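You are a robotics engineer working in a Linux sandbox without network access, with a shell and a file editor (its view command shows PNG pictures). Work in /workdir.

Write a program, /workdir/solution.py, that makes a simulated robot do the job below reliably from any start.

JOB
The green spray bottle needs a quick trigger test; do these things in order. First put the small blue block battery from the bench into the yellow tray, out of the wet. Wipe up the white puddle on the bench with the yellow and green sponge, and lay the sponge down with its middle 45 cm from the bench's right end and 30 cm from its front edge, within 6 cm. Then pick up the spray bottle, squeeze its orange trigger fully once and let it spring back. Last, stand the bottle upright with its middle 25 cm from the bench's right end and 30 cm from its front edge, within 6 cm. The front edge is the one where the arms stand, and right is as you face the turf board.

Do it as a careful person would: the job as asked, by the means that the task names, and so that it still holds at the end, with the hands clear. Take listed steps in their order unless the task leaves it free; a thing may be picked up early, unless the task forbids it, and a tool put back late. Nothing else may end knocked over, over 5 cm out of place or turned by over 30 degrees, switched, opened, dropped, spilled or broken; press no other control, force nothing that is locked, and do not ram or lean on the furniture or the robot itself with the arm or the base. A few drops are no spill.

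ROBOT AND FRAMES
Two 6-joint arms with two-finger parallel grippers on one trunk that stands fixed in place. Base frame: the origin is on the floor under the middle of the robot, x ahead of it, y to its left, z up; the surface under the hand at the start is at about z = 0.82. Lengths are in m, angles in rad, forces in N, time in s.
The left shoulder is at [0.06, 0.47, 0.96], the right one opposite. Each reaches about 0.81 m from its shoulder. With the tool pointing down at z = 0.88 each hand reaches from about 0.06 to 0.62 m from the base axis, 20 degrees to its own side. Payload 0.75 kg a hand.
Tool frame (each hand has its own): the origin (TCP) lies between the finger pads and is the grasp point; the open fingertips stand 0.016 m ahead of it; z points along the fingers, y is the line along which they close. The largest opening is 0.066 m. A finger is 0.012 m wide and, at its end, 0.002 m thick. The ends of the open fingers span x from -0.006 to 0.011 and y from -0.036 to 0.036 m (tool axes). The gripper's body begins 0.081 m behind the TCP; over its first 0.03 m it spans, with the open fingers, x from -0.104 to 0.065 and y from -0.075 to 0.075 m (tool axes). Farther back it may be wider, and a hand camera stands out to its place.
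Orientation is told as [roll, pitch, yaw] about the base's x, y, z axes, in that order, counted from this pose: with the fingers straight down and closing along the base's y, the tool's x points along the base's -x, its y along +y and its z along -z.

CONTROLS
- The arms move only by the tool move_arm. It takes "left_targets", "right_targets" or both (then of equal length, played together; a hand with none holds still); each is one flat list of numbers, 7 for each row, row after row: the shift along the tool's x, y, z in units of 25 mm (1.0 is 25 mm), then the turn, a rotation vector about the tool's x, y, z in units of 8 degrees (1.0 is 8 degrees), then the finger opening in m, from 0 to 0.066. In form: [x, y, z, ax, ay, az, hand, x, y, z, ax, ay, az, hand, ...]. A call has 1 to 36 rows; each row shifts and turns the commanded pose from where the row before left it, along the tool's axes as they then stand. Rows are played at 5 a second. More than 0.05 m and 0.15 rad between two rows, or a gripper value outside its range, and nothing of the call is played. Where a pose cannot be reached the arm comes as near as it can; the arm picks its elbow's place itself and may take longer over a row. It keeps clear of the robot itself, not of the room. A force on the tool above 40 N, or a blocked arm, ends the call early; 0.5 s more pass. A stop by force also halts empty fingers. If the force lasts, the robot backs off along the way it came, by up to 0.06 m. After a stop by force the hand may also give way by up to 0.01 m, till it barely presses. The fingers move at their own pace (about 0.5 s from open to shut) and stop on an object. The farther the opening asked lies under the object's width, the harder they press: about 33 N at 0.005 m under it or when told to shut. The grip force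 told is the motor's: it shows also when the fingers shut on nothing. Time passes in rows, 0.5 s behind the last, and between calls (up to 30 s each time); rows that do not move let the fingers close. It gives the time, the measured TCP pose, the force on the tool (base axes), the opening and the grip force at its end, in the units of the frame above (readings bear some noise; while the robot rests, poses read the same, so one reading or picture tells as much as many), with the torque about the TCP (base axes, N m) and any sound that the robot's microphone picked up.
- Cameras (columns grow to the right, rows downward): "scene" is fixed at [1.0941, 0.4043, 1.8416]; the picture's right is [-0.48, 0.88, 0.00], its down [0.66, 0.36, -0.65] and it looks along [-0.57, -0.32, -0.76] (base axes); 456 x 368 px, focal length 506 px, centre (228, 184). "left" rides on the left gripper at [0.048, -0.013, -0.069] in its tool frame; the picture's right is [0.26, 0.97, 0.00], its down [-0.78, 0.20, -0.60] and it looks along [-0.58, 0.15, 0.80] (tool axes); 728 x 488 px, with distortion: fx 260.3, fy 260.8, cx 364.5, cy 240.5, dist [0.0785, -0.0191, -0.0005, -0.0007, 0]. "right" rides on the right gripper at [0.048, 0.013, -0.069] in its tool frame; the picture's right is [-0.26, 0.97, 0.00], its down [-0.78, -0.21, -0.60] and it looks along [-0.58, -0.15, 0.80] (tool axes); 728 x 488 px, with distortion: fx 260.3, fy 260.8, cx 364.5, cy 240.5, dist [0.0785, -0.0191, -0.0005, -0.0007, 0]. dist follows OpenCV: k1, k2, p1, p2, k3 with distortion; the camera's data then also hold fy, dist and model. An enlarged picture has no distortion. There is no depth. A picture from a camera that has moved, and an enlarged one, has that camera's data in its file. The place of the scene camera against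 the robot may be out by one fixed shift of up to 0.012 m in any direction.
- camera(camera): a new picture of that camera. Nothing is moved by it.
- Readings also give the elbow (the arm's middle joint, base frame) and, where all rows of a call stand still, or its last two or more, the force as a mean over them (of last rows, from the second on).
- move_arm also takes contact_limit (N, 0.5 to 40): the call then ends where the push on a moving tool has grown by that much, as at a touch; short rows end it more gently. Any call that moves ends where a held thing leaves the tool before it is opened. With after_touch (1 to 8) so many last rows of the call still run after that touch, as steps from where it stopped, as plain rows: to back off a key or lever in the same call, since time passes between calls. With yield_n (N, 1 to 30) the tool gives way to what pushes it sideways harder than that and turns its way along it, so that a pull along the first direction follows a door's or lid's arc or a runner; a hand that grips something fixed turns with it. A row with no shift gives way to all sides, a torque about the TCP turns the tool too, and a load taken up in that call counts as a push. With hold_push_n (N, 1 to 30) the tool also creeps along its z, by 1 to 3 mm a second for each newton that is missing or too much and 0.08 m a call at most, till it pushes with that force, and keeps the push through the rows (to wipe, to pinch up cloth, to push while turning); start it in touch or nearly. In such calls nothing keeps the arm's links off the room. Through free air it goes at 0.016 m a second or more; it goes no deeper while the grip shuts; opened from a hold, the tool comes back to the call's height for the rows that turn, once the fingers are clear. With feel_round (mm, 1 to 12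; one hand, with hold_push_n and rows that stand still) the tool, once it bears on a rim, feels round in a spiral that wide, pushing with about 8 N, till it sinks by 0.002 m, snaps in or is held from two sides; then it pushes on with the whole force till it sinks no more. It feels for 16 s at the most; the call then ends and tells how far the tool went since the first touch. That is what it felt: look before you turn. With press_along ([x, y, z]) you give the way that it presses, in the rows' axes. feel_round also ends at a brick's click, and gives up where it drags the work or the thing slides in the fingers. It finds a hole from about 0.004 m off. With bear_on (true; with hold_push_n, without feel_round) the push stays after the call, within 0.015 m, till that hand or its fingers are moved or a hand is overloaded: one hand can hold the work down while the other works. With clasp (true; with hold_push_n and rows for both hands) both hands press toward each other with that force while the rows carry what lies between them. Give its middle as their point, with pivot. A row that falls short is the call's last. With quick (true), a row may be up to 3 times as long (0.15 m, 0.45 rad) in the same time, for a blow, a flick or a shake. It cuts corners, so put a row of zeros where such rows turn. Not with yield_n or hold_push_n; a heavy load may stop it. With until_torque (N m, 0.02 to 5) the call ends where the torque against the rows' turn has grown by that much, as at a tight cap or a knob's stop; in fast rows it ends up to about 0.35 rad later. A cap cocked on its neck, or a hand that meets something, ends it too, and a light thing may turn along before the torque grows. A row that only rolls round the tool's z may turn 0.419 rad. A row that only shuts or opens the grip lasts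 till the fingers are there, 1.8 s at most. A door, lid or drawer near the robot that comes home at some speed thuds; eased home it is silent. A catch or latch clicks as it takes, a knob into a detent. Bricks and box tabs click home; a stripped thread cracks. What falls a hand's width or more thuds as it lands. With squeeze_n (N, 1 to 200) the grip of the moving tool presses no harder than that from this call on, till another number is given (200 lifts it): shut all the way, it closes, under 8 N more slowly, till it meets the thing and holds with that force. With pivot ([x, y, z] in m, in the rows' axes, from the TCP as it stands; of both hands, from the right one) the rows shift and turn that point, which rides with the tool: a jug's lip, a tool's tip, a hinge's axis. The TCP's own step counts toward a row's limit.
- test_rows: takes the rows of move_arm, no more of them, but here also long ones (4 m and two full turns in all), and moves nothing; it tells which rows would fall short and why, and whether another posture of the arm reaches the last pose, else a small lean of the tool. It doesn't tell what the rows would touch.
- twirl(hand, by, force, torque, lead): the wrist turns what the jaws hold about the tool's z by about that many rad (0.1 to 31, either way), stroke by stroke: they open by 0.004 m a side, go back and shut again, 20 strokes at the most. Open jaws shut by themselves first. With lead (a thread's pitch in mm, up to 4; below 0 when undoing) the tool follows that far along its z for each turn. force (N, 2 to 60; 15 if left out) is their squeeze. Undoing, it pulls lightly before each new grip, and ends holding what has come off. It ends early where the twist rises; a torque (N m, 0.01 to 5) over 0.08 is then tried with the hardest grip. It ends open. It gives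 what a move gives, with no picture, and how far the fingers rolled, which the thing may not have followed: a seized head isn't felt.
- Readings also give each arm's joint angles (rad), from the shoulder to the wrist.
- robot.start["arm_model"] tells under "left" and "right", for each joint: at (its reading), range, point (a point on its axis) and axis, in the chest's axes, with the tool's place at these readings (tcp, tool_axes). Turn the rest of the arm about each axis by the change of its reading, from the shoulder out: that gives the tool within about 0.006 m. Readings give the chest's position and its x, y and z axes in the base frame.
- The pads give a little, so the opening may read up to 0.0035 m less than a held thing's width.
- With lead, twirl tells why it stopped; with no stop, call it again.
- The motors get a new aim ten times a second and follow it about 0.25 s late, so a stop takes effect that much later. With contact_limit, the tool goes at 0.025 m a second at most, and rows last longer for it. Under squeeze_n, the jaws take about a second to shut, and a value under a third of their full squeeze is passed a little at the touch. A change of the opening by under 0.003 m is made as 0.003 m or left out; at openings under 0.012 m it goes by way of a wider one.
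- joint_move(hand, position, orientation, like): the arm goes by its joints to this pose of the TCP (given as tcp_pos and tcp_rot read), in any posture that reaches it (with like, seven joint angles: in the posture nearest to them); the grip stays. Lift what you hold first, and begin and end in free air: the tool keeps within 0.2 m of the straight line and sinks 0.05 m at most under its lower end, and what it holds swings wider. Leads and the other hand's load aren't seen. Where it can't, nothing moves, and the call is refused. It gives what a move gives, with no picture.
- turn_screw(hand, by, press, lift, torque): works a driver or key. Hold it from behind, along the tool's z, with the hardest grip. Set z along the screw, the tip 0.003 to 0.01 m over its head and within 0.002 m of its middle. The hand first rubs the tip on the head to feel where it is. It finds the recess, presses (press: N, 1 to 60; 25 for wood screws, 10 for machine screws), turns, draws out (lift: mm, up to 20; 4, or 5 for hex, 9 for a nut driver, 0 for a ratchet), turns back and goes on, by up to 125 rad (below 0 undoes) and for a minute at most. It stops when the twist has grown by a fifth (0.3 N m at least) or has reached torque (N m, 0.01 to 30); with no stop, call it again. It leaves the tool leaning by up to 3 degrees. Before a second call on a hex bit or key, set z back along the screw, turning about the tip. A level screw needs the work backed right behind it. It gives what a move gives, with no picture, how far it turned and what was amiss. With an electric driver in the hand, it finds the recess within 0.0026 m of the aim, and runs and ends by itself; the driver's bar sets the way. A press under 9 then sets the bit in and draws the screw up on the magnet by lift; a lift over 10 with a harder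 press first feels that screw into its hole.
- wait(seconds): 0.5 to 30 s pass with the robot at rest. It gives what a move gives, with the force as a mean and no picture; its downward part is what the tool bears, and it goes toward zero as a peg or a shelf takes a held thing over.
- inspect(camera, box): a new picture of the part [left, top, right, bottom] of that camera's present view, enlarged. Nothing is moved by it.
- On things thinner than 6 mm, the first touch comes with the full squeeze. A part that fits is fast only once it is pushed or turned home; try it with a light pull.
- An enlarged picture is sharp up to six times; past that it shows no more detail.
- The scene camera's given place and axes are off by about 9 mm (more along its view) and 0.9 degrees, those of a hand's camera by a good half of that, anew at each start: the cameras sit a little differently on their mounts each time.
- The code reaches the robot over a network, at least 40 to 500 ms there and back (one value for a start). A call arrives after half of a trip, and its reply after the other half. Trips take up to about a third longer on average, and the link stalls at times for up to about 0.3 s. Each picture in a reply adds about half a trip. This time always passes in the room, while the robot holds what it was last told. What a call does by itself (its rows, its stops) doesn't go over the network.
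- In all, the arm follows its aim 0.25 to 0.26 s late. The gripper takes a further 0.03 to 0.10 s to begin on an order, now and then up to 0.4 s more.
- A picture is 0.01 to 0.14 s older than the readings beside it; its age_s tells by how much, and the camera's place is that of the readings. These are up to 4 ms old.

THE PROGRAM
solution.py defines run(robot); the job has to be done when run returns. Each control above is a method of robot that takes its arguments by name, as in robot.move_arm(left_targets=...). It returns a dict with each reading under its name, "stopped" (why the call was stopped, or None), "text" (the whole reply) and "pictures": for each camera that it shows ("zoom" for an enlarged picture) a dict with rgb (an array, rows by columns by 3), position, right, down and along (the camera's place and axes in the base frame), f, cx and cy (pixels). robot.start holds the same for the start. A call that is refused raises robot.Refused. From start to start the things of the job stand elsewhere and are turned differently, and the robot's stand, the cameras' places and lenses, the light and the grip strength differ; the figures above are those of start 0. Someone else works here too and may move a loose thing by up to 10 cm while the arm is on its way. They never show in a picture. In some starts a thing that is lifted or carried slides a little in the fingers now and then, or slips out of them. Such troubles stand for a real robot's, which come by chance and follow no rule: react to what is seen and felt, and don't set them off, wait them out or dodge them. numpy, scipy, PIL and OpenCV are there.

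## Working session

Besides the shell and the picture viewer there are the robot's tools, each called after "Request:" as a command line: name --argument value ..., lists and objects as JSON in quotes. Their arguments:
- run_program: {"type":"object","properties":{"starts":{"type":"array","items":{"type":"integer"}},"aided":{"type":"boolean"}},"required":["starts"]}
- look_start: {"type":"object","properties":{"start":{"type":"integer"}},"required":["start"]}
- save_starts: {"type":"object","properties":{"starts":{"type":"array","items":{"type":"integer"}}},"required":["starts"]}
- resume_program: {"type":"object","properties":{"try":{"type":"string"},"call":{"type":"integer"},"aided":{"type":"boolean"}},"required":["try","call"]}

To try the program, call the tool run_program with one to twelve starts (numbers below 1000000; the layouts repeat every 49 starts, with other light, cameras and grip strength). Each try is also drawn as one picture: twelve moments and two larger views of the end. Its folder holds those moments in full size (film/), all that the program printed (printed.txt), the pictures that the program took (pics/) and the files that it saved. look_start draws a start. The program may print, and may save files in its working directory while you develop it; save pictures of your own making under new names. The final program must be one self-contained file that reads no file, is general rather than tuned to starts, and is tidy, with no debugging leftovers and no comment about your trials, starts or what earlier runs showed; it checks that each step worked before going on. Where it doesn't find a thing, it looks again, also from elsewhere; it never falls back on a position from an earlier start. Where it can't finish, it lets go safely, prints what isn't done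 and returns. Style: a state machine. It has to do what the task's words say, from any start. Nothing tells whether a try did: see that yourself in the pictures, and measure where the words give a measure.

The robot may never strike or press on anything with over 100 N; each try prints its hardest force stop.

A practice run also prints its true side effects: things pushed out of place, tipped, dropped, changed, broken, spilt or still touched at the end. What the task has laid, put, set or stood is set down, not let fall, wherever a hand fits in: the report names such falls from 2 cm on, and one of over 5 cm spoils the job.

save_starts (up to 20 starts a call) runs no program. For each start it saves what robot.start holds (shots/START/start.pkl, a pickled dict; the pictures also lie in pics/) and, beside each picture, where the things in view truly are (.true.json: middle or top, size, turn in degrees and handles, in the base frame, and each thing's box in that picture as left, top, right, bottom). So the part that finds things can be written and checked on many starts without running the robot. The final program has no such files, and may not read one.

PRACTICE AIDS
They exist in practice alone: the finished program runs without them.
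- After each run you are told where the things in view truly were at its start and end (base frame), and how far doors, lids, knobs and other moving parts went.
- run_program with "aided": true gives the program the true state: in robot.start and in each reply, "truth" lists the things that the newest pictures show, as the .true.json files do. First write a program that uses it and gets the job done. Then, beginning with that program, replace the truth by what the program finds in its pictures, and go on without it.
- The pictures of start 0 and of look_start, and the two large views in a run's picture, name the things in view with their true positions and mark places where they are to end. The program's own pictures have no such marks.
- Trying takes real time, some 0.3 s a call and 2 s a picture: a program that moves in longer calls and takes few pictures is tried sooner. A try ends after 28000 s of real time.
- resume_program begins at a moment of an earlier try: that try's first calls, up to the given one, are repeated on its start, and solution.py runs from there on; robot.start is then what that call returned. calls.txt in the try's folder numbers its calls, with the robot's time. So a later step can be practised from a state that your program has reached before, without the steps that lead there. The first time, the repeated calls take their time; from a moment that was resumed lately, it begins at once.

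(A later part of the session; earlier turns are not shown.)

```bash
cd /workdir && cat src/60_job.py
```

```text
# ---------------------------------------------------------------- the job

STEPS = ('put the battery into the tray', 'wipe up the puddle', 'lay the sponge in its place',
         'squeeze the trigger', 'stand the bottle in its place')
STOW, WIPE, LAY, SQUEEZE, STAND = STEPS
# Points on the bench at which the hands look first, and those at which they look when something is missing.
LOOKOUTS = ((0.27, -0.3), (0.52, -0.14), (0.36, -0.04), (0.27, 0.16), (0.53, 0.22))
MORE_LOOKOUTS = ((0.48, -0.35), (0.3, -0.18), (0.6, 0.0), (0.45, 0.08), (0.4, 0.36))
GOAL_LIMIT = 0.047
# Metres a row; the tall bottle, which tips easily, goes slowly.
CARRY_PACE, BOTTLE_PACE = 0.018, 0.008
SPONGE_GRIP = 0.044
SHALLOW_HOLD = 0.202
WIPE_PRESS = 0.005
MOST_RELAYS = 2
MOST_VISITS = 10

Held = namedtuple('Held', 'hand name grip')


def chosen(choice, what):
    if choice is None:
        raise Setback(f'no way was found to {what}')
    return choice.result


class Job:
    """A state machine: each state is a method that does one step, checks it and returns the next state."""

    def __init__(self, robot):
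        self.robot, self.bench = robot, Bench()
        self.left, self.right = Hand(robot, 'left'), Hand(robot, 'right')
        self.left.twin, self.right.twin = self.right, self.left
        self.done = set()
        self.held = None
        self.battery_upset = self.battery_laid = False
        self.visits = Counter()

    def run(self):
        state = self.rise
        while state:
            self.visits[state] += 1
            if state != self.choose and self.visits[state] > MOST_VISITS:
                state = self.finish
            try:
                state = state()
            except (Setback, self.robot.Refused, LookupError, ValueError) as setback:
                print(f'{state.__name__}: {setback}')
                note('SETBACK', state.__name__, setback)
                state = None if state == self.finish else self.recover
        for step in STEPS:
            if step not in self.done:
                print('not done:', step)

    # ------------------------------------------------------------ moving and looking

    def holds(self, hand):
        return self.held is not None and self.held.hand is hand

    def go(self, hand, pose):
        """Takes a hand, with what it holds, round the obstacles to a pose."""
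        load, without, pace = (), [], 0.03
        if self.holds(hand):
            load, without = load_of(self.held.name, self.held.grip), [self.held.name]
            pace = BOTTLE_PACE if self.held.name in POSTURES else CARRY_PACE
        Planner(hand, self.bench.blocks(without) + hand.twin.blocks(), hand.width, load).go(pose, pace)

    def park(self, hand):
        """Takes an empty hand to its own side, high above the bench."""
        shoulder = hand.linkage.shoulder
        pose = Pose([0.27, 0.85 * shoulder[1], 1.12], tool_axes(-0.7 * shoulder[1], 0.2))
        bent_up = hand.linkage.solve(hand.read)[3] < 0
        if not bent_up and np.linalg.norm(hand.pose.p - pose.p) > 0.05:
            self.go(hand, pose)
        if bent_up or not hand.aim_known:
            hand.swing(pose)

    def withdraw(self, hand):
        """Opens a hand, draws it back from whatever it is at, and parks it."""
        if hand.opening < OPEN:
            hand.grip(OPEN)
        if 'sponge' in self.bench.things and np.linalg.norm(hand.pose.p - self.bench.things['sponge'].p) < 0.055:
            self.leave_sponge(hand)
        pose = hand.pose
        if abs(pose.R[2, 2]) < 0.35:
            hand.creep(pose.backed(0.05), 0.01)
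            hand.move(pose.backed(0.14))
        elif pose.p[2] < 1.06:
            ways = (pose.above(0.05), pose.raised(0.05), pose.backed(0.05))
            hand.creep(max(ways, key=lambda way: min(0.0, hand.linkage.slack(way))), 0.01)
        self.park(hand)

    def look(self, hand):
        view = hand.look()
        if self.bench.wet is not None and STOW not in self.done:
            view.discount(self.bench.wet)
        return view

    def view(self, hand):
        """A hand's view without what it holds."""
        view = self.look(hand)
        if self.holds(hand):
            view.hide(KINDS[self.held.name].shape, (self.held.grip * hand.mount).inverse(), 8)
        return view

    def look_at(self, hand, point, far):
        self.go(hand, chosen(plan_lookout(self.bench, hand, point, far), 'look at the bench there'))
        return self.view(hand)

    def look_for_wet(self, hand):
        """The points that are wet. Glare on the wood looks the same, so of two looks the drier one counts."""
        views, found = [], []
        for far in (0.36, 0.25, 0.47):
            with suppress(Setback):
                views.append(self.look_at(hand, self.bench.wet.mean(axis=0), far))
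                wet = self.bench.still_wet(views)
                note('wet look', far, wet is not None and len(wet), views[-1].wood)
                if wet is not None:
                    views, found = [], found + [wet]
                    if len(found) == 2 or not len(wet):
                        break
        if not found:
            raise Setback("the puddle's place is not in sight")
        return min(found, key=len)

    def locate(self, hand, name, view=None):
        """Measures a thing and the hand's error anew; tells whether the thing is about where it was taken to be."""
        view, known, kind = view or self.view(hand), self.bench.things[name], KINDS[name]
        if name == 'battery':
            self.bench.hide_walls(view, known.p)
        guesses = [known] + search_bench(view, kind.shape, known.p, 0.03, known.yaw + np.radians([-12, 0, 12]))
        in_place = sight(view, name, guesses, 0.03)
        found = list(filter(None, [in_place] + sightings(view, name, 0.03)))
        if not found:
            raise Setback(f'the {name} is not in sight')
        # A partly hidden outline fits in several places, so the place known before is favoured.
        best = max(found, key=lambda sighting: sighting.score * (1.3 if sighting is in_place else 1.0))
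        note('   locate options', [(s is in_place, round(float(s.score), 1), (1000 * (s.pose.p - known.p)[:2]).round().tolist()) for s in found])
        hand.error += best.correction
        view.tool = nudged(view.tool, best.correction)
        turned = wrap(best.pose.yaw - known.yaw, kind.period)
        self.bench.things[name] = Pose(best.pose.p, turn_z(known.yaw + turned))
        note('locate', name, best.pose.p[:2], 'moved', 1000*(best.pose.p - known.p)[:2], np.degrees(turned), 'score', best.score, 'err', 1000*hand.error[:3], np.degrees(hand.error[3:]))
        return np.linalg.norm(best.pose.p - known.p) < 0.025 and abs(turned) < 0.25

    def approach(self, hand, name, stations):
        """Goes through poses given in a thing's frame and looks from each; tells whether the thing stayed put."""
        self.park(hand.twin)
        self.go(hand, self.bench.things[name] * stations[0])
        for station in stations[1:]:
            if not self.locate(hand, name):
                break
            hand.creep(self.bench.things[name] * station, 0.01)
        else:
            if self.locate(hand, name):
                return True
        hand.move(hand.pose.above(0.05), pace=0.015)
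        return False

    def take(self, hand, name, opening, width):
        """Shuts the jaws on a thing and lifts it a little."""
        hand.grip(opening)
        if not hand.holding or abs(hand.width - width) > 0.009:
            raise Setback(f'the jaws missed the {name}')
        grip = self.bench.things[name].inverse() * hand.pose
        self.held = Held(hand, name, squared(grip) if name in ('sponge', 'bottle') else grip)
        hand.creep(hand.pose.raised(0.025), 0.008)
        del self.bench.things[name]
        self.check_grip()

    def check_grip(self):
        """Sees how the thing now sits in the fingers; the sponge, squashed out of shape, is only felt."""
        hand, name, grip = self.held
        if not hand.holding:
            raise Setback(f'the {name} has left the fingers')
        if name == 'sponge':
            return
        view, kind, fits = self.look(hand), KINDS[name], []
        for guess in (grip, grip.raised(0.016) if name == 'bottle' else squared(grip)):
            pose, share = fit_free(view, kind.shape, hand.pose * guess.inverse(), kind.handle, 0.015)
            fits.append((share, pose.inverse() * hand.pose))
        share, seen = max(fits, key=lambda fit: fit[0])
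        shift = np.linalg.norm(seen.inverse()(kind.handle) - grip.inverse()(kind.handle))
        note('in hand', name, share, 1000*(seen.inverse()(kind.handle) - grip.inverse()(kind.handle)), np.degrees(turn_vector(grip.R.T @ seen.R)))
        if share > (0.5 if shift > 0.007 or seen.angle_to(grip) > 0.09 else 0.7):
            self.held = Held(hand, name, seen)
            if name == 'bottle' and grip(FINGERTIP)[2] < SHALLOW_HOLD <= seen(FINGERTIP)[2]:
                raise Setback('the bottle has slid down in the fingers')

    def set_down(self, place, opening=OPEN):
        """Carries what is held to a place on the bench, sets it down there, lets go and sees where it is."""
        hand, name, _ = self.held
        self.go(hand, (place * self.held.grip).raised(0.025))
        self.check_grip()
        hand.touch_down(place * self.held.grip)
        self.bench.things[name] = place
        self.let_go(NECK_OPENING if name in FALLEN else opening)
        self.locate(hand, name)

    def let_go(self, opening):
        """Opens the jaws and draws the hand off the thing, so that the camera sees it."""
        hand, name, _ = self.held
        hand.grip(opening)
        self.held = None
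        if name == 'sponge':
            self.leave_sponge(hand)
        elif name == 'battery':
            hand.creep(hand.pose.raised(0.045), 0.012)
        hand.creep(hand.pose.backed(0.065), 0.012)

    def leave_sponge(self, hand):
        """Lifts the open jaws off the sponge. If they are askew it sticks: they shut over it to feel for that."""
        pose = start = hand.pose
        for roll in np.radians([4, -4, 8, -8, 0]):
            hand.creep(pose.raised(0.034))
            hand.grip(SPONGE_GRIP)
            stuck = hand.holding
            note('leave sponge', stuck, hand.width)
            if stuck:
                pose = Pose(start.p, turn(roll * heading(start.azimuth)) @ start.R)
                hand.creep(pose, floor=np.inf)
            hand.grip(OPEN)
            if not stuck:
                return
        raise Setback('the sponge sticks between the fingers')

    def reach_round_trigger(self, hand, bottle):
        """Brings the open jaws round the held bottle's neck and trigger, anew if a fingertip butts against them."""
        hand.opening = OPEN
        hand.swing((bottle * PINCH).backed(0.14))
        for back, radius in [(0.14, 0.05), (0.08, 0.015), (0.048, 0.01)] + [(PINCH_START, 0.012)] * 4:
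            hand.creep((bottle * PINCH_ENTRY).backed(back), 0.01)
            seen, share = fit_free(hand.look(), BOTTLE, bottle, (0.0, 0.0, 0.17), radius)
            note('pinch look', share, 1000*(seen([0, 0, .17]) - bottle([0, 0, .17])), np.degrees(turn_vector(seen.R @ bottle.R.T)))
            if share < 0.5 or hand.linkage.slack(seen * PINCH) < -0.005:
                raise Setback('the bottle is not seen where it is held')
            bottle, holder = seen, hand.twin.pose
            if back == PINCH_START:
                hand.settle((bottle * PINCH_ENTRY).backed(back))
                hand.creep(bottle * PINCH_ENTRY, 0.006)
                note('holder pushed', 1000*(hand.twin.pose.p - holder.p))
                if np.linalg.norm((hand.twin.pose.p - holder.p)[:2]) < 0.003:
                    hand.settle(bottle * PINCH, 0.003)
                    return
        raise Setback('the fingers do not get round the trigger')

    # ------------------------------------------------------------ states

    def rise(self):
        """Takes both hands straight up, over everything that stands on the bench."""
        for hand in (self.left, self.right):
            hand.creep(hand.pose.raised(max(0.0, 1.11 - hand.pose.p[2])), 0.012)
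        return self.survey

    def survey(self):
        """Looks the bench over with both hands, and again from elsewhere for what has not been found."""
        bench, KINDS['battery'] = self.bench, FLAT_BATTERY
        found = {name: [] for name in KINDS if name != 'battery' or not (STOW in self.done or self.battery_upset)}
        views = {self.right: [], self.left: []}
        for points in (lambda: LOOKOUTS, lambda: self.hints(bench.missing(found)), lambda: MORE_LOOKOUTS):
            for point in sorted(points(), key=lambda point: point[1]):
                hand = self.left if point[1] > 0.03 else self.right
                self.park(hand.twin)
                lookout = plan_lookout(bench, hand, point, 0.36)
                if lookout:
                    self.go(hand, lookout.result)
                    views[hand].append(self.look(hand))
                    for name in found:
                        found[name] += sightings(views[hand][-1], name, 0.06)
            errors, things = adjust(views, credible(found), 0.06)
            for hand, error in errors.items():
                hand.error += error
            bench.update(things, views[self.right] + views[self.left])
            note('survey', {k: np.round([*p.p[:2], np.degrees(p.yaw)], 3).tolist() for k, p in things.items()}, [round(float(strength(agreeing(g, KINDS[k].period))), 1) for k, g in found.items()], bench.front, bench.right, bench.wet is not None and (len(bench.wet), bench.wet.mean(0)[:2].round(3).tolist()), [h.error[2:3].round(4).tolist() + np.degrees(h.error[3:]).round(1).tolist() + [h.mount_found] for h in views])
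            if self.battery_laid and 'battery' in found and 'tray' in things and bench.battery_in_tray(bench.views):
                self.done.add(STOW)
                del found['battery']
                things.pop('battery', None)
            if not bench.missing(found) and bench.wet is not None:
                return self.pick_fallen if bench.posture in FALLEN else self.review
        if bench.missing(found) == {'battery'} and bench.wet is not None:
            return self.seek_battery
        raise Setback('not everything has been found')

    def hints(self, names):
        """Where the scene camera sees the things that the hands have not found."""
        view = View(self.robot.camera(camera='scene')['pictures']['scene'])
        return [sighting.pose.p for name in names for sighting in sightings(view, name, 0.01)[:1]]

    def review(self):
        """Goes by the survey as to what lies in its place; with nothing left to do, the job is at its end."""
        for before, step, name in ((WIPE, LAY, 'sponge'), (SQUEEZE, STAND, 'bottle')):
            self.done.discard(step)
            if before in self.done and self.bench.off_goal(name) < GOAL_LIMIT:
                self.done.add(step)
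< truncated lines 298-304 >
...self.lay_sponge if WIPE in self.done else self.wipe
        if name == 'bottle':
            if LAY not in self.done:
                return self.put_bottle_aside
            return self.stand_bottle if SQUEEZE in self.done else self.squeeze_trigger
        if STOW not in self.done and 'battery' not in self.bench.things:
            return self.seek_battery
        for step, state in ((STOW, self.pick_battery), (WIPE, self.map_puddle), (LAY, self.pick_sponge),
                            (STAND, self.pick_bottle)):
            if step not in self.done:
                return state
        return self.survey

    def seek_battery(self):
        """Looks closely at a battery that has fallen, and so may lie askew, on another thing or in the tray."""
        bench = self.bench
        for spot in bench.blue_spots():
            hand, views = self.left if spot[1] > 0.03 else self.right, []
            self.park(hand.twin)
            for angle in np.radians([90, -90, 180]) + hand.linkage.bearing(spot):
                with suppress(Setback):
                    views.append(self.look_at(hand, spot + 0.05 * heading(angle), 0.19))
                    bench.hide_walls(views[-1], spot)
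            middle = fit_tumbled(views, spot)
            if middle:
                KINDS['battery'], bench.things['battery'] = askew_battery(middle)
                return self.choose
        if bench.battery_in_tray(bench.views):
            return self.leave_battery
        raise Setback('the battery has not been found')

    def leave_battery(self):
        """The battery stays as it lies in the tray: it was laid there, or it fell there and cannot be taken up."""
        if not self.battery_laid:
            print('the battery fell into the tray and could not be set down anew')
        self.bench.things.pop('battery', None)
        self.done.add(STOW)
        return self.choose

    def pick_battery(self):
        bench, left, right = self.bench, self.left, self.right
        if bench.tray_room is None:
            self.park(right)
            view = self.look_at(left, bench.things['tray'].p, 0.22)
            self.locate(left, 'tray', view)
            bench.map_tray([view])
        hand, following, choice = left, self.stow_battery, plan_battery(bench, left, partial(plan_tray, bench, left))
        if bench.in_tray(bench.things['battery']):
            if choice is None or self.battery_laid or self.visits[self.pick_battery] >= MOST_VISITS:
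                return self.leave_battery
        elif choice is None or choice.cost > RELAY_COST and self.visits[self.hand_on] < MOST_RELAYS:
            # The right arm costs more, since it has to get past the bottle.
            for giver, extra in ((left, RELAY_COST), (right, 1.5 * RELAY_COST)):
                relay = plan_battery(bench, giver, partial(plan_relay, bench, giver, left, 'battery'))
                if relay and (choice is None or relay.cost + extra < choice.cost):
                    hand, following, choice = giver, self.hand_on, Choice(relay.cost + extra, relay.result)
        if choice is None:
            return self.make_room
        grip, width = choice.result, battery_width(choice.result)
        note('battery plan', hand.side, following.__name__, choice.cost, azl(grip))
        hand.opening = battery_opening(bench, width)
        if not self.approach(hand, 'battery', battery_stations(grip)):
            return self.pick_battery
        hand.settle(bench.things['battery'] * grip, 0.002)
        self.battery_laid = False
        self.take(hand, 'battery', 0.0, width)
        flat = flat_grip(self.held.grip)
        if flat and KINDS['battery'] is not FLAT_BATTERY:
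            KINDS['battery'], self.held = FLAT_BATTERY, Held(hand, 'battery', flat)
            note('laid flat', flat.p, azl(flat))
        return following

    def hand_on(self):
        """Lays the battery where the left hand can take it well by its sides."""
        hand, name, grip = self.held
        self.set_down(chosen(plan_relay(self.bench, hand, self.left, name, grip), f'hand the {name} on'))
        return self.choose if KINDS[name] is FLAT_BATTERY else self.survey

    def stow_battery(self):
        bench, hand = self.bench, self.left
        choice = plan_tray(bench, hand, self.held.grip)
        if choice is None:
            return self.hand_on
        note('tray plan', choice.cost, choice.result.p, azl(choice.result))
        battery = choice.result * self.held.grip.inverse()
        far, near, over = tray_stations(choice.result)
        if not self.approach(hand, 'tray', [far]):
            return self.stow_battery
        hand.creep(bench.things['tray'] * near, 0.01)
        with suppress(Setback):
            if not self.locate(hand, 'tray'):
                return self.stow_battery
        hand.creep(bench.things['tray'] * over, 0.01)
        self.check_grip()
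        hand.touch_down(bench.things['tray'] * battery * self.held.grip)
        self.battery_laid = True
        self.let_go(hand.width + 0.01)
        hand.opening = OPEN
        view = self.look_at(hand, bench.things['tray'].p, 0.22)
        self.locate(hand, 'tray', view)
        if not bench.battery_in_tray([view]):
            raise Setback('the battery is not in the tray')
        self.done.add(STOW)
        return self.choose

    def map_puddle(self):
        """Looks at the puddle anew, since anything that has come into it has spread it."""
        self.park(self.left)
        with suppress(Setback):
            self.bench.add_wet(self.look_for_wet(self.right))
            note('puddle', len(self.bench.wet))
        return self.pick_sponge

    def pick_sponge(self):
        bench, hand = self.bench, self.left

        def later(grip):
            lay = plan_goal(bench, hand, 'sponge', grip)
            return lay if WIPE in self.done else lay and both(lay, plan_strokes(bench, hand, grip))

        choice = plan_sponge(bench, hand, later)
        if choice is None:
            return self.make_room
        entry = choice.result
        note('sponge plan', choice.cost, azl(entry[-1]))
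        hand.opening = OPEN
        if not self.approach(hand, 'sponge', entry[:3]):
            return self.pick_sponge
        sponge = bench.things['sponge']
        hand.settle(sponge * entry[3])
        hand.settle(sponge * entry[4], 0.002)
        hand.creep(sponge * entry[5])
        pushed = sponge.shifted(sponge.R[:, 1] * entry[6].p[1])
        seen, share = fit_free(hand.look(), SPONGE, pushed, KINDS['sponge'].handle, 0.01)
        note('sponge entry', share, 1000*pushed.inverse()(seen.p), np.degrees(turn_vector(pushed.R.T @ seen.R)))
        if share < 0.45 or abs(seen.R[2, 1]) > np.radians(3.5):
            raise Setback('a finger has come down on the sponge')
        hand.settle(sponge * entry[6], 0.003)
        bench.things['sponge'] = pushed
        self.take(hand, 'sponge', SPONGE_GRIP, SPONGE_GRIP + 0.002)
        return self.choose

    def wipe(self):
        bench, hand = self.bench, self.held.hand
        choice = plan_strokes(bench, hand, self.held.grip)
        strokes = chosen(choice, 'wipe the puddle')
        note('wipe plan', choice.cost, np.degrees(strokes[0].yaw), [p.p[:2].round(3).tolist() for p in strokes])
        self.go(hand, (strokes[0] * self.held.grip).raised(0.025))
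        self.check_grip()
        grip = self.held.grip
        hand.touch_down(strokes[0] * grip)
        level = min(0.003, hand.pose.p[2] - (strokes[0] * grip).p[2])
        note('pressed', hand.pose.p[2] - (strokes[0] * grip).p[2])
        poses = [(stroke * grip).raised(level) for stroke in strokes]
        for start, end in zip(poses, poses[1:]):
            hand.rub(start, end, WIPE_PRESS)
        hand.creep(hand.pose.raised(0.025), 0.008)
        self.check_grip()
        self.go(hand, (chosen(plan_goal(bench, hand, 'sponge', grip), 'lay the sponge down') * grip).raised(0.025))
        bench.things['sponge'] = hand.pose * grip.inverse()
        wet = self.look_for_wet(hand.twin)
        del bench.things['sponge']
        self.park(hand.twin)
        note('still wet', len(wet))
        if not len(wet):
            bench.dry = True
            self.done.add(WIPE)
            return self.choose
        before, bench.wet = bench.wet, wet
        if len(wet) > 0.8 * len(before):
            raise Setback('the sponge does not take the puddle up')
        return self.choose

    def lay_sponge(self):
        hand, name, grip = self.held
        self.set_down(chosen(plan_goal(self.bench, hand, name, grip), 'lay the sponge down'))
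        if self.bench.off_goal(name) < GOAL_LIMIT:
            self.done.add(LAY)
        return self.choose

    def make_room(self):
        """With no way to a thing, the bottle is put aside; if it stands there already, the arms may stretch farther."""
        bench = self.bench
        if bench.posture == 'bottle' and np.linalg.norm(bench.things['bottle'].p[:2] - bench.aside) > 0.065:
            return self.pick_bottle
        for hand in (self.left, self.right):
            hand.linkage.most_stretch = min(0.99, hand.linkage.most_stretch + 0.01)
        return self.survey

    def pick_bottle(self):
        """Takes the bottle by its head: for the test, to stand it, or to put it aside."""
        bench, hand = self.bench, self.right

        def later(grip):
            stand = plan_goal(bench, hand, 'bottle', grip)
            return stand if SQUEEZE in self.done else stand and both(stand, plan_squeeze(bench, hand, self.left, grip))

        choice = (LAY in self.done and plan_bottle(bench, hand, later)
                  or plan_bottle(bench, hand, lambda grip: plan_aside(bench, hand, 'bottle', grip), range(-24, 25, 8)))
        grip = chosen(choice, 'take the bottle')
        note('bottle plan', choice.cost, azl(grip))
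        hand.opening = OPEN
        if not self.approach(hand, 'bottle', [grip.backed(0.07), grip.backed(0.04)]):
            return self.pick_bottle
        hand.settle(bench.things['bottle'] * grip, 0.002)
        self.take(hand, 'bottle', 0.0, 0.027)
        return self.choose

    def put_bottle_aside(self):
        hand, name, grip = self.held
        self.set_down(chosen(plan_aside(self.bench, hand, name, grip), 'put the bottle aside'))
        return self.pick_fallen if name in FALLEN else self.choose

    def squeeze_trigger(self):
        """The right hand holds the bottle up, and the left pinches its trigger against its neck."""
        holder, pincher = self.right, self.left
        choice = plan_squeeze(self.bench, holder, pincher, self.held.grip)
        if choice is None:
            return self.put_bottle_aside
        self.park(pincher)
        self.go(holder, choice.result.raised(0.025 - SQUEEZE_LIFT) * self.held.grip)
        self.check_grip()
        holder.creep(choice.result * self.held.grip, 0.01)
        self.reach_round_trigger(pincher, holder.pose * self.held.grip.inverse())
        clicks = pincher.clicks
        with suppress(Setback):
            pincher.grip(0.0)
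        # The trigger clicks before it is home, so the jaws have to be still on it, not on the bare neck.
        if not 0.038 < pincher.width < (0.06 if pincher.clicks > clicks else 0.0475):
            raise Setback('the trigger has not gone home')
        self.done.add(SQUEEZE)
        self.withdraw(pincher)
        return self.choose

    def stand_bottle(self):
        self.check_grip()
        hand, name, grip = self.held
        hand.creep(hand.pose.raised(BENCH_Z + 0.025 - (hand.pose * grip.inverse()).p[2]), 0.01)
        choice = plan_goal(self.bench, hand, name, grip)
        if choice is None:
            return self.put_bottle_aside
        self.set_down(choice.result)
        if self.bench.off_goal(name) < GOAL_LIMIT:
            self.done.add(STAND)
        return self.choose

    def pick_fallen(self):
        """Takes the fallen bottle by its neck: to raise it, or to lay it where there is room for that."""
        bench, name = self.bench, self.bench.posture
        for hand, then in ((self.right, plan_raising), (self.left, plan_raising), (self.right, plan_aside)):
            choice = plan_neck(bench, hand, name, partial(then, bench, hand, name))
            if choice:
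                break
        else:
            return self.make_room
        grip = choice.result
        note('neck plan', hand.side, then.__name__, choice.cost, azl(grip))
        hand.opening = NECK_OPENING
        if not self.approach(hand, name, battery_stations(grip)):
            return self.pick_fallen
        lowest = (bench.things[name] * grip).raised(-TIP_CLEARANCE)
        with suppress(Setback):
            hand.touch_down(lowest, 0.012)
        hand.creep(hand.pose.raised(0.001), floor=np.inf)
        self.take(hand, name, 0.0, 0.027)
        return self.raise_bottle

    def raise_bottle(self):
        hand, name, grip = self.held
        choice = plan_raising(self.bench, hand, name, grip)
        if choice is None:
            return self.put_bottle_aside
        for pose in choice.result:
            hand.move(pose * self.held.grip, pace=BOTTLE_PACE)
            self.check_grip()
        bottle = choice.result[-1] * FALLEN[name]
        self.held = Held(hand, 'bottle', FALLEN[name].inverse() * self.held.grip)
        self.set_down(Pose.on_bench(*bottle.p[:2], bottle.yaw), NECK_OPENING)
        return self.survey

    def recover(self):
        """Frees the hands after a setback, so that the bench can be looked over anew."""
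        self.battery_upset = 'battery' in (*self.bench.things, self.held and self.held.name)
        if self.held and not self.held.hand.holding:
            self.held = None
        for hand in (self.left, self.right):
            hand.mishaps.append(hand.pose)
            if not self.holds(hand):
                self.withdraw(hand)
        return self.put_by if self.held else self.survey

    def put_by(self):
        """Sets down close by what is held; a bottle that has slid till it stands on the bench is just let go."""
        hand, name, grip = self.held
        thing = hand.pose * grip.inverse()
        if name == 'bottle' and thing.p[2] < BENCH_Z + 0.008 and thing.R[2, 2] > 0.99:
            self.bench.things[name] = Pose.on_bench(*thing.p[:2], thing.yaw)
            self.let_go(OPEN)
        else:
            choice = plan_placing(self.bench, hand, name, grip, spots_near(thing.p, 0.15, 0.03),
                                  lambda yaw: 100 * abs(wrap(yaw - thing.yaw)))
            self.set_down(chosen(choice, f'put the {name} by'))
        return self.survey

    def finish(self):
        """Sets down whatever is still held and takes both hands clear."""
        if self.held and self.held.hand.holding:
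            hand, name, grip = self.held
            hand.touch_down(resting(name, hand.pose * grip.inverse(), BENCH_Z) * grip)
        self.held = None
        for hand in (self.left, self.right):
            self.withdraw(hand)


def run(robot):
    Job(robot).run()
```

```bash
cd /workdir && cat src/50_plan.py src/55_bench.py && sed -n 295,306p src/60_job.py
```

```text
# ---------------------------------------------------------------- planning

def block(pose, low, high):
    """An obstacle: a box between two corners in a pose's frame."""
    low, high = np.array(low, float), np.array(high, float)
    return pose((low + high) / 2), pose.R, (high - low) / 2


def blocks_of(shape, pose):
    return [block(pose, corners.min(axis=0), corners.max(axis=0)) for _, corners in shape]


def points_of(shape):
    return np.vstack([lattice(*zip(corners.min(axis=0), corners.max(axis=0)), 0.035) for _, corners in shape])


def distance(points, blocks):
    """From each point to the nearest block; below zero inside one."""
    middles, axes, halves = (np.array(column) for column in zip(*blocks))
    outside = np.abs((points - middles[:, None]) @ axes) - halves[:, None]
    return (np.linalg.norm(np.maximum(outside, 0), axis=2) + np.minimum(outside.max(axis=2), 0)).min(axis=0)


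Choice = namedtuple('Choice', 'cost result')


def cheapest(choices):
    return min(filter(None, choices), key=lambda choice: choice.cost, default=None)


def both(first, second):
    """The cost of two steps together, if both are possible."""
    return first and second and Choice(first.cost + second.cost, first.result)


class Planner:
    """Finds poses and ways at which one arm, with what it holds, is within reach and clear of the blocks."""

    def __init__(self, hand, blocks, opening, load=()):
        self.hand, self.blocks = hand, blocks
        self.points = np.vstack([GRIPPER_BODY, finger_points(opening), np.reshape(load, (-1, 3))])

    def room(self, pose):
        """The least clearance at a pose; too little reach counts as too little clearance."""
        linkage, read = self.hand.linkage, self.hand.as_read(pose)
        reach = 3 * linkage.slack(read) + 0.012
        if reach < -0.03:
            return reach
        elbow, wrist = linkage.solve(read)[:2]
        arm = np.vstack([np.linspace(pose([0, 0, -0.13]), pose([0, 0, -linkage.hand]), 3),
                         np.linspace(wrist, elbow, 7)])
        points = pose(self.points)
        gaps = distance(np.vstack([arm, points]), self.blocks)
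        return min(reach, gaps[:len(arm)].min() - 0.052, gaps[len(arm):].min(),
                   points[:len(GRIPPER_BODY), 2].min() - BENCH_Z)

    def best(self, options, margin=0.012, ample=0.03, then=None):
        """Of the options (cost, poses, result), the cheapest Choice at whose poses there is room, or None.

        Each millimetre short of ample room adds one to the cost, and a stretched arm adds to it. With then,
        which plans the step that follows from a result, that step has to be possible too, and its cost is added.
        Half of the margin is a reserve for after the grasp, when the grip may prove other than planned.
        """
        choices = []
        if self.hand.holding:
            margin /= 2
        for cost, poses, result in sorted(options, key=lambda option: option[0]):
            if not then and any(choice.cost <= cost for choice in choices):
                break
            room = ample
            for pose in poses:
                room = min(room, self.room(pose)) if room >= margin else room
            if room >= margin:
                stretch = max(0.9, *map(self.hand.linkage.stretch, poses))
                choices.append(Choice(cost + 1000 * (ample - room) + 15000 * (stretch - 0.9) ** 2, result))
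        if then:
            firsts, choices = sorted(choices, key=lambda choice: choice.cost), []
            for first in firsts:
                if len(choices) > 9 or any(choice.cost <= first.cost for choice in choices):
                    break
                later = then(first.result)
                choices += [Choice(first.cost + later.cost, first.result)] if later else []
        return cheapest(choices)

    def spare(self, path, ends, enough):
        """By how much a path has more room than it needs; near its ends it may have as little as they do."""
        least = np.inf
        for start, end in zip(path, path[1:]):
            way, angle = self.hand.linkage.between(start, end)
            count = int(max(np.linalg.norm(end.p - start.p) / 0.02, angle / 0.12)) + 1
            for share in np.arange(1, count + 1) / count:
                pose = way(share)
                need = min(0.028, *(room - 0.002 + 0.2 * np.linalg.norm(pose.p - at.p) for at, room in ends))
                least = min(least, self.room(pose) - need)
                if least < enough:
                    return least
        return least

    def route(self, goal):
        """The poses of a short way from where the hand is to the goal."""
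        start = self.hand.pose
        paths = [[]]
        for height in (0.03, 0.06, 0.1, 0.15, 0.22):
            level = max(start.p[2], goal.p[2]) + height - 0.03
            firsts = (start.raised(height), start.above(height), start.raised(level - start.p[2]))
            lasts = (goal.raised(height), goal.above(height), goal.raised(level - goal.p[2]))
            paths += [[pose] for pose in firsts + lasts] + [list(pair) for pair in zip(firsts, lasts)]
        way, random = self.hand.linkage.between(start, goal)[0], np.random.default_rng(0)
        for _ in range(150):
            via = way(random.uniform()).shifted(random.uniform([-0.2, -0.2, 0.0], [0.1, 0.2, 0.2]) * random.uniform())
            paths += [[via], [start.above(0.06), via, goal.above(0.06)]]
        paths = [[start] + path + [goal] for path in paths]
        paths.sort(key=lambda path: np.linalg.norm(np.diff([pose.p for pose in path], axis=0), axis=1).sum())
        ends = [(pose, self.room(pose)) for pose in (start, goal)]
        best, most = None, -0.016
        for path in paths:
            spare = self.spare(path, ends, most)
            if spare > most:
                best, most = path[1:], spare
            if most >= 0:
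                break
        if best is None:
            raise Setback(f'the {self.hand.side} arm has no free way')
        return best

    def go(self, goal, pace=0.03):
        self.hand.move(*self.route(goal), pace=pace)


# ---------------------------------------------------------------- the bench

# Where the middles have to end: so far from the bench's front edge and so far from its right end.
GOALS = {'sponge': (0.30, 0.45), 'bottle': (0.30, 0.25)}
TRAY_FLOOR = 0.003
TRAY_WALLS = [('yellow', box(x, y, (0.0, 0.04)) * [side, side, 1]) for side in (1, -1)
              for x, y in (((0.072, 0.075), (-0.06, 0.06)), ((-0.075, 0.075), (0.057, 0.06)))]
TRAY_GRID = level_grid((-0.074, 0.075), (-0.06, 0.061), 0.002, 0.011)


class Bench:
    """What has been seen of the bench: its edges, the things on it, the puddle and the room in the tray."""

    def __init__(self):
        self.things, self.views = {}, []
        self.front = self.right = self.wet = self.tray_room = None
        self.dry = False

    def goal(self, name):
        return np.array([self.front, self.right]) + GOALS[name]

    @property
    def aside(self):
        """The spot at which the bottle is out of the way."""
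        return np.array([self.front + 0.17, self.right + 0.11])

    @property
    def posture(self):
        """The name under which the bottle has been found, or None."""
        return next((name for name in self.things if name in POSTURES), None)

    def missing(self, names):
        return set(names) - set(self.things) - (POSTURES if self.posture else set())

    def off_goal(self, name):
        return float(np.linalg.norm(self.things[name].p[:2] - self.goal(name)))

    def blocks(self, without=()):
        """The obstacles; beyond the strip where the job's things lie, the bench counts as crowded."""
        found = [block(WORLD, (0.74, -1, 0), (1.5, 1, 2))]
        if self.front is None or 'tray' not in self.things:
            found.append(block(WORLD, (0.15, -1, 0), (1.5, 1, BENCH_Z + 0.17)))
        else:
            back = max(self.front + 0.4, self.things.get('battery', WORLD).p[0] + 0.055,
                       *(self.things.get(name, WORLD)(FALLEN_NECK)[0] + 0.035 for name in FALLEN))
            left = self.things['tray'].p[1]
            found = [block(WORLD, (self.front + 0.55, -1, 0), (1.5, 1, 2)),
                     block(WORLD, (back, -1, 0), (1.5, 1, BENCH_Z + 0.135)),
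                     block(WORLD, (self.front, left + 0.24, 0), (1.5, 1, BENCH_Z + 0.17))]
        if not POSTURES & {*self.things, *without}:
            found.append(block(WORLD, (0.15, -0.6, 0), (1.5, 0.08, BENCH_Z + 0.228)))
        for name, pose in self.things.items():
            if name not in without:
                found += blocks_of(TRAY_WALLS if name == 'tray' else KINDS[name].shape, pose)
        return found

    def wet_blocks(self):
        return [] if self.dry else [block(WORLD, self.wet.min(axis=0), self.wet.max(axis=0))]

    def update(self, things, views):
        """Takes over what a survey has found, and seeks the edges and the puddle as long as they are unknown."""
        if 'tray' in things and 'tray' in self.things:
            turned = things['tray'].yaw - self.things['tray'].yaw
            things['tray'] = things['tray'].moved([0, 0, wrap(turned, np.pi) - turned])
        self.things, self.views = things, views
        if self.front is None:
            grid = level_grid((0.08, 0.45), (-0.3, 0.4), 0.004)
            self.front = wood_begins(*colour_at(views, 'wood', grid, things), grid[:, 0, 0])
        if self.front is not None and self.right is None:
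            grid = level_grid((self.front + 0.02, self.front + 0.35), (-0.7, -0.15), 0.004).swapaxes(0, 1)
            self.right = wood_begins(*colour_at(views, 'wood', grid, things), grid[:, 0, 1])
        if self.right is not None and self.wet is None and self.posture:
            grid = level_grid((self.front + 0.01, self.front + 0.38), (self.right + 0.02, self.right + 0.8), 0.003)
            white, weight = colour_at(views, 'white', grid, things)
            for patch in patches((white > 0.5) & (weight > 0.1), 170)[:1]:
                self.wet = grid[patch]

    def still_wet(self, views):
        """The points of the white patches at the puddle's place, or None if the views do not show that place."""
        low = np.maximum(self.wet.min(axis=0)[:2] - 0.09, [self.front + 0.008, self.right + 0.008])
        grid = level_grid(*zip(low, self.wet.max(axis=0)[:2] + 0.09), 0.003)
        off = KDTree(self.wet).query(grid)[0]
        white, weight = colour_at(views, 'white', grid, self.things)
        if np.mean(weight[off < 0.005] > 0.1) < 0.9:
            return None
        found = [patch for patch in patches((white > 0.5) & (weight > 0.1), 6)
                 if off[patch].min() < (0.022 if patch.sum() < 60 else 0.05)]
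        note('patches', [(int(p.sum()), round(float(off[p].min()), 3)) for p in patches((white > 0.5) & (weight > 0.1), 6)])
        return grid[sum(found, np.zeros(off.shape, bool))]

    def add_wet(self, points):
        self.wet = np.vstack([self.wet, points[KDTree(self.wet).query(points)[0] > 0.015]])

    def map_tray(self, views):
        """Notes for each point of the tray's floor how far off the nearest fitting lies."""
        yellow, weight = colour_at(views, 'yellow', self.things['tray'](TRAY_GRID), {})
        taken = (yellow < 0.5) | (weight < 0.05)
        self.tray_room = 0.002 * cv2.distanceTransform((~taken).astype(np.uint8), cv2.DIST_L2, 5)

    def room_in_tray(self, points):
        """The room at points that are given in the tray's frame."""
        cells = (points[..., 1::-1] - TRAY_GRID[0, 0, 1::-1]) / 0.002
        return sample(self.tray_room, cells)

    def blue_spots(self):
        """Where the survey shows something blue on the job's part of the bench, the likeliest place first."""
        grid = level_grid((self.front, self.front + 0.46), (self.right, self.right + 0.95), 0.004, BENCH_Z + 0.02)
        blue = colour_at(self.views, 'blue', grid, {})[0].astype(np.float32)
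        return [grid[patch].mean(axis=0) for patch in patches(cv2.GaussianBlur(blue, (0, 0), 2) > 0.08, 10)[:2]]

    def in_tray(self, pose):
        return bool(np.all(np.abs(self.things['tray'].inverse()(pose.p)[:2]) < [0.066, 0.051]))

    def hide_walls(self, view, spot):
        """Masks those walls of the tray that stand between the camera and a spot."""
        tray = self.things['tray']
        for wall in TRAY_WALLS:
            outward = wall[1].mean(axis=0) * [1, 1, 0]
            if np.prod((tray.inverse()([view.camera.p, spot]) - outward) @ outward) < 0:
                view.hide([wall], view.camera.inverse() * tray, 3)

    def battery_in_tray(self, views):
        points = self.things['tray'](TRAY_GRID[2:-2, 2:-2]) + 0.009 * UP
        blue, white = (colour_at(views, colour, points, {})[0] for colour in ('blue', 'white'))
        return any((blue[patch] > 0.5).sum() > 15 for patch in patches(blue + white > 0.5, 100))
            self.done.discard(step)
            if before in self.done and self.bench.off_goal(name) < GOAL_LIMIT:
                self.done.add(step)
        return self.finish if self.done == set(STEPS) else self.choose

    def choose(self):
        """Picks the next step from what is done and what is in hand."""
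        name = self.held and self.held.name
        if name == 'sponge':
            return self.lay_sponge if WIPE in self.done else self.wipe
        if name == 'bottle':
            if LAY not in self.done:
```

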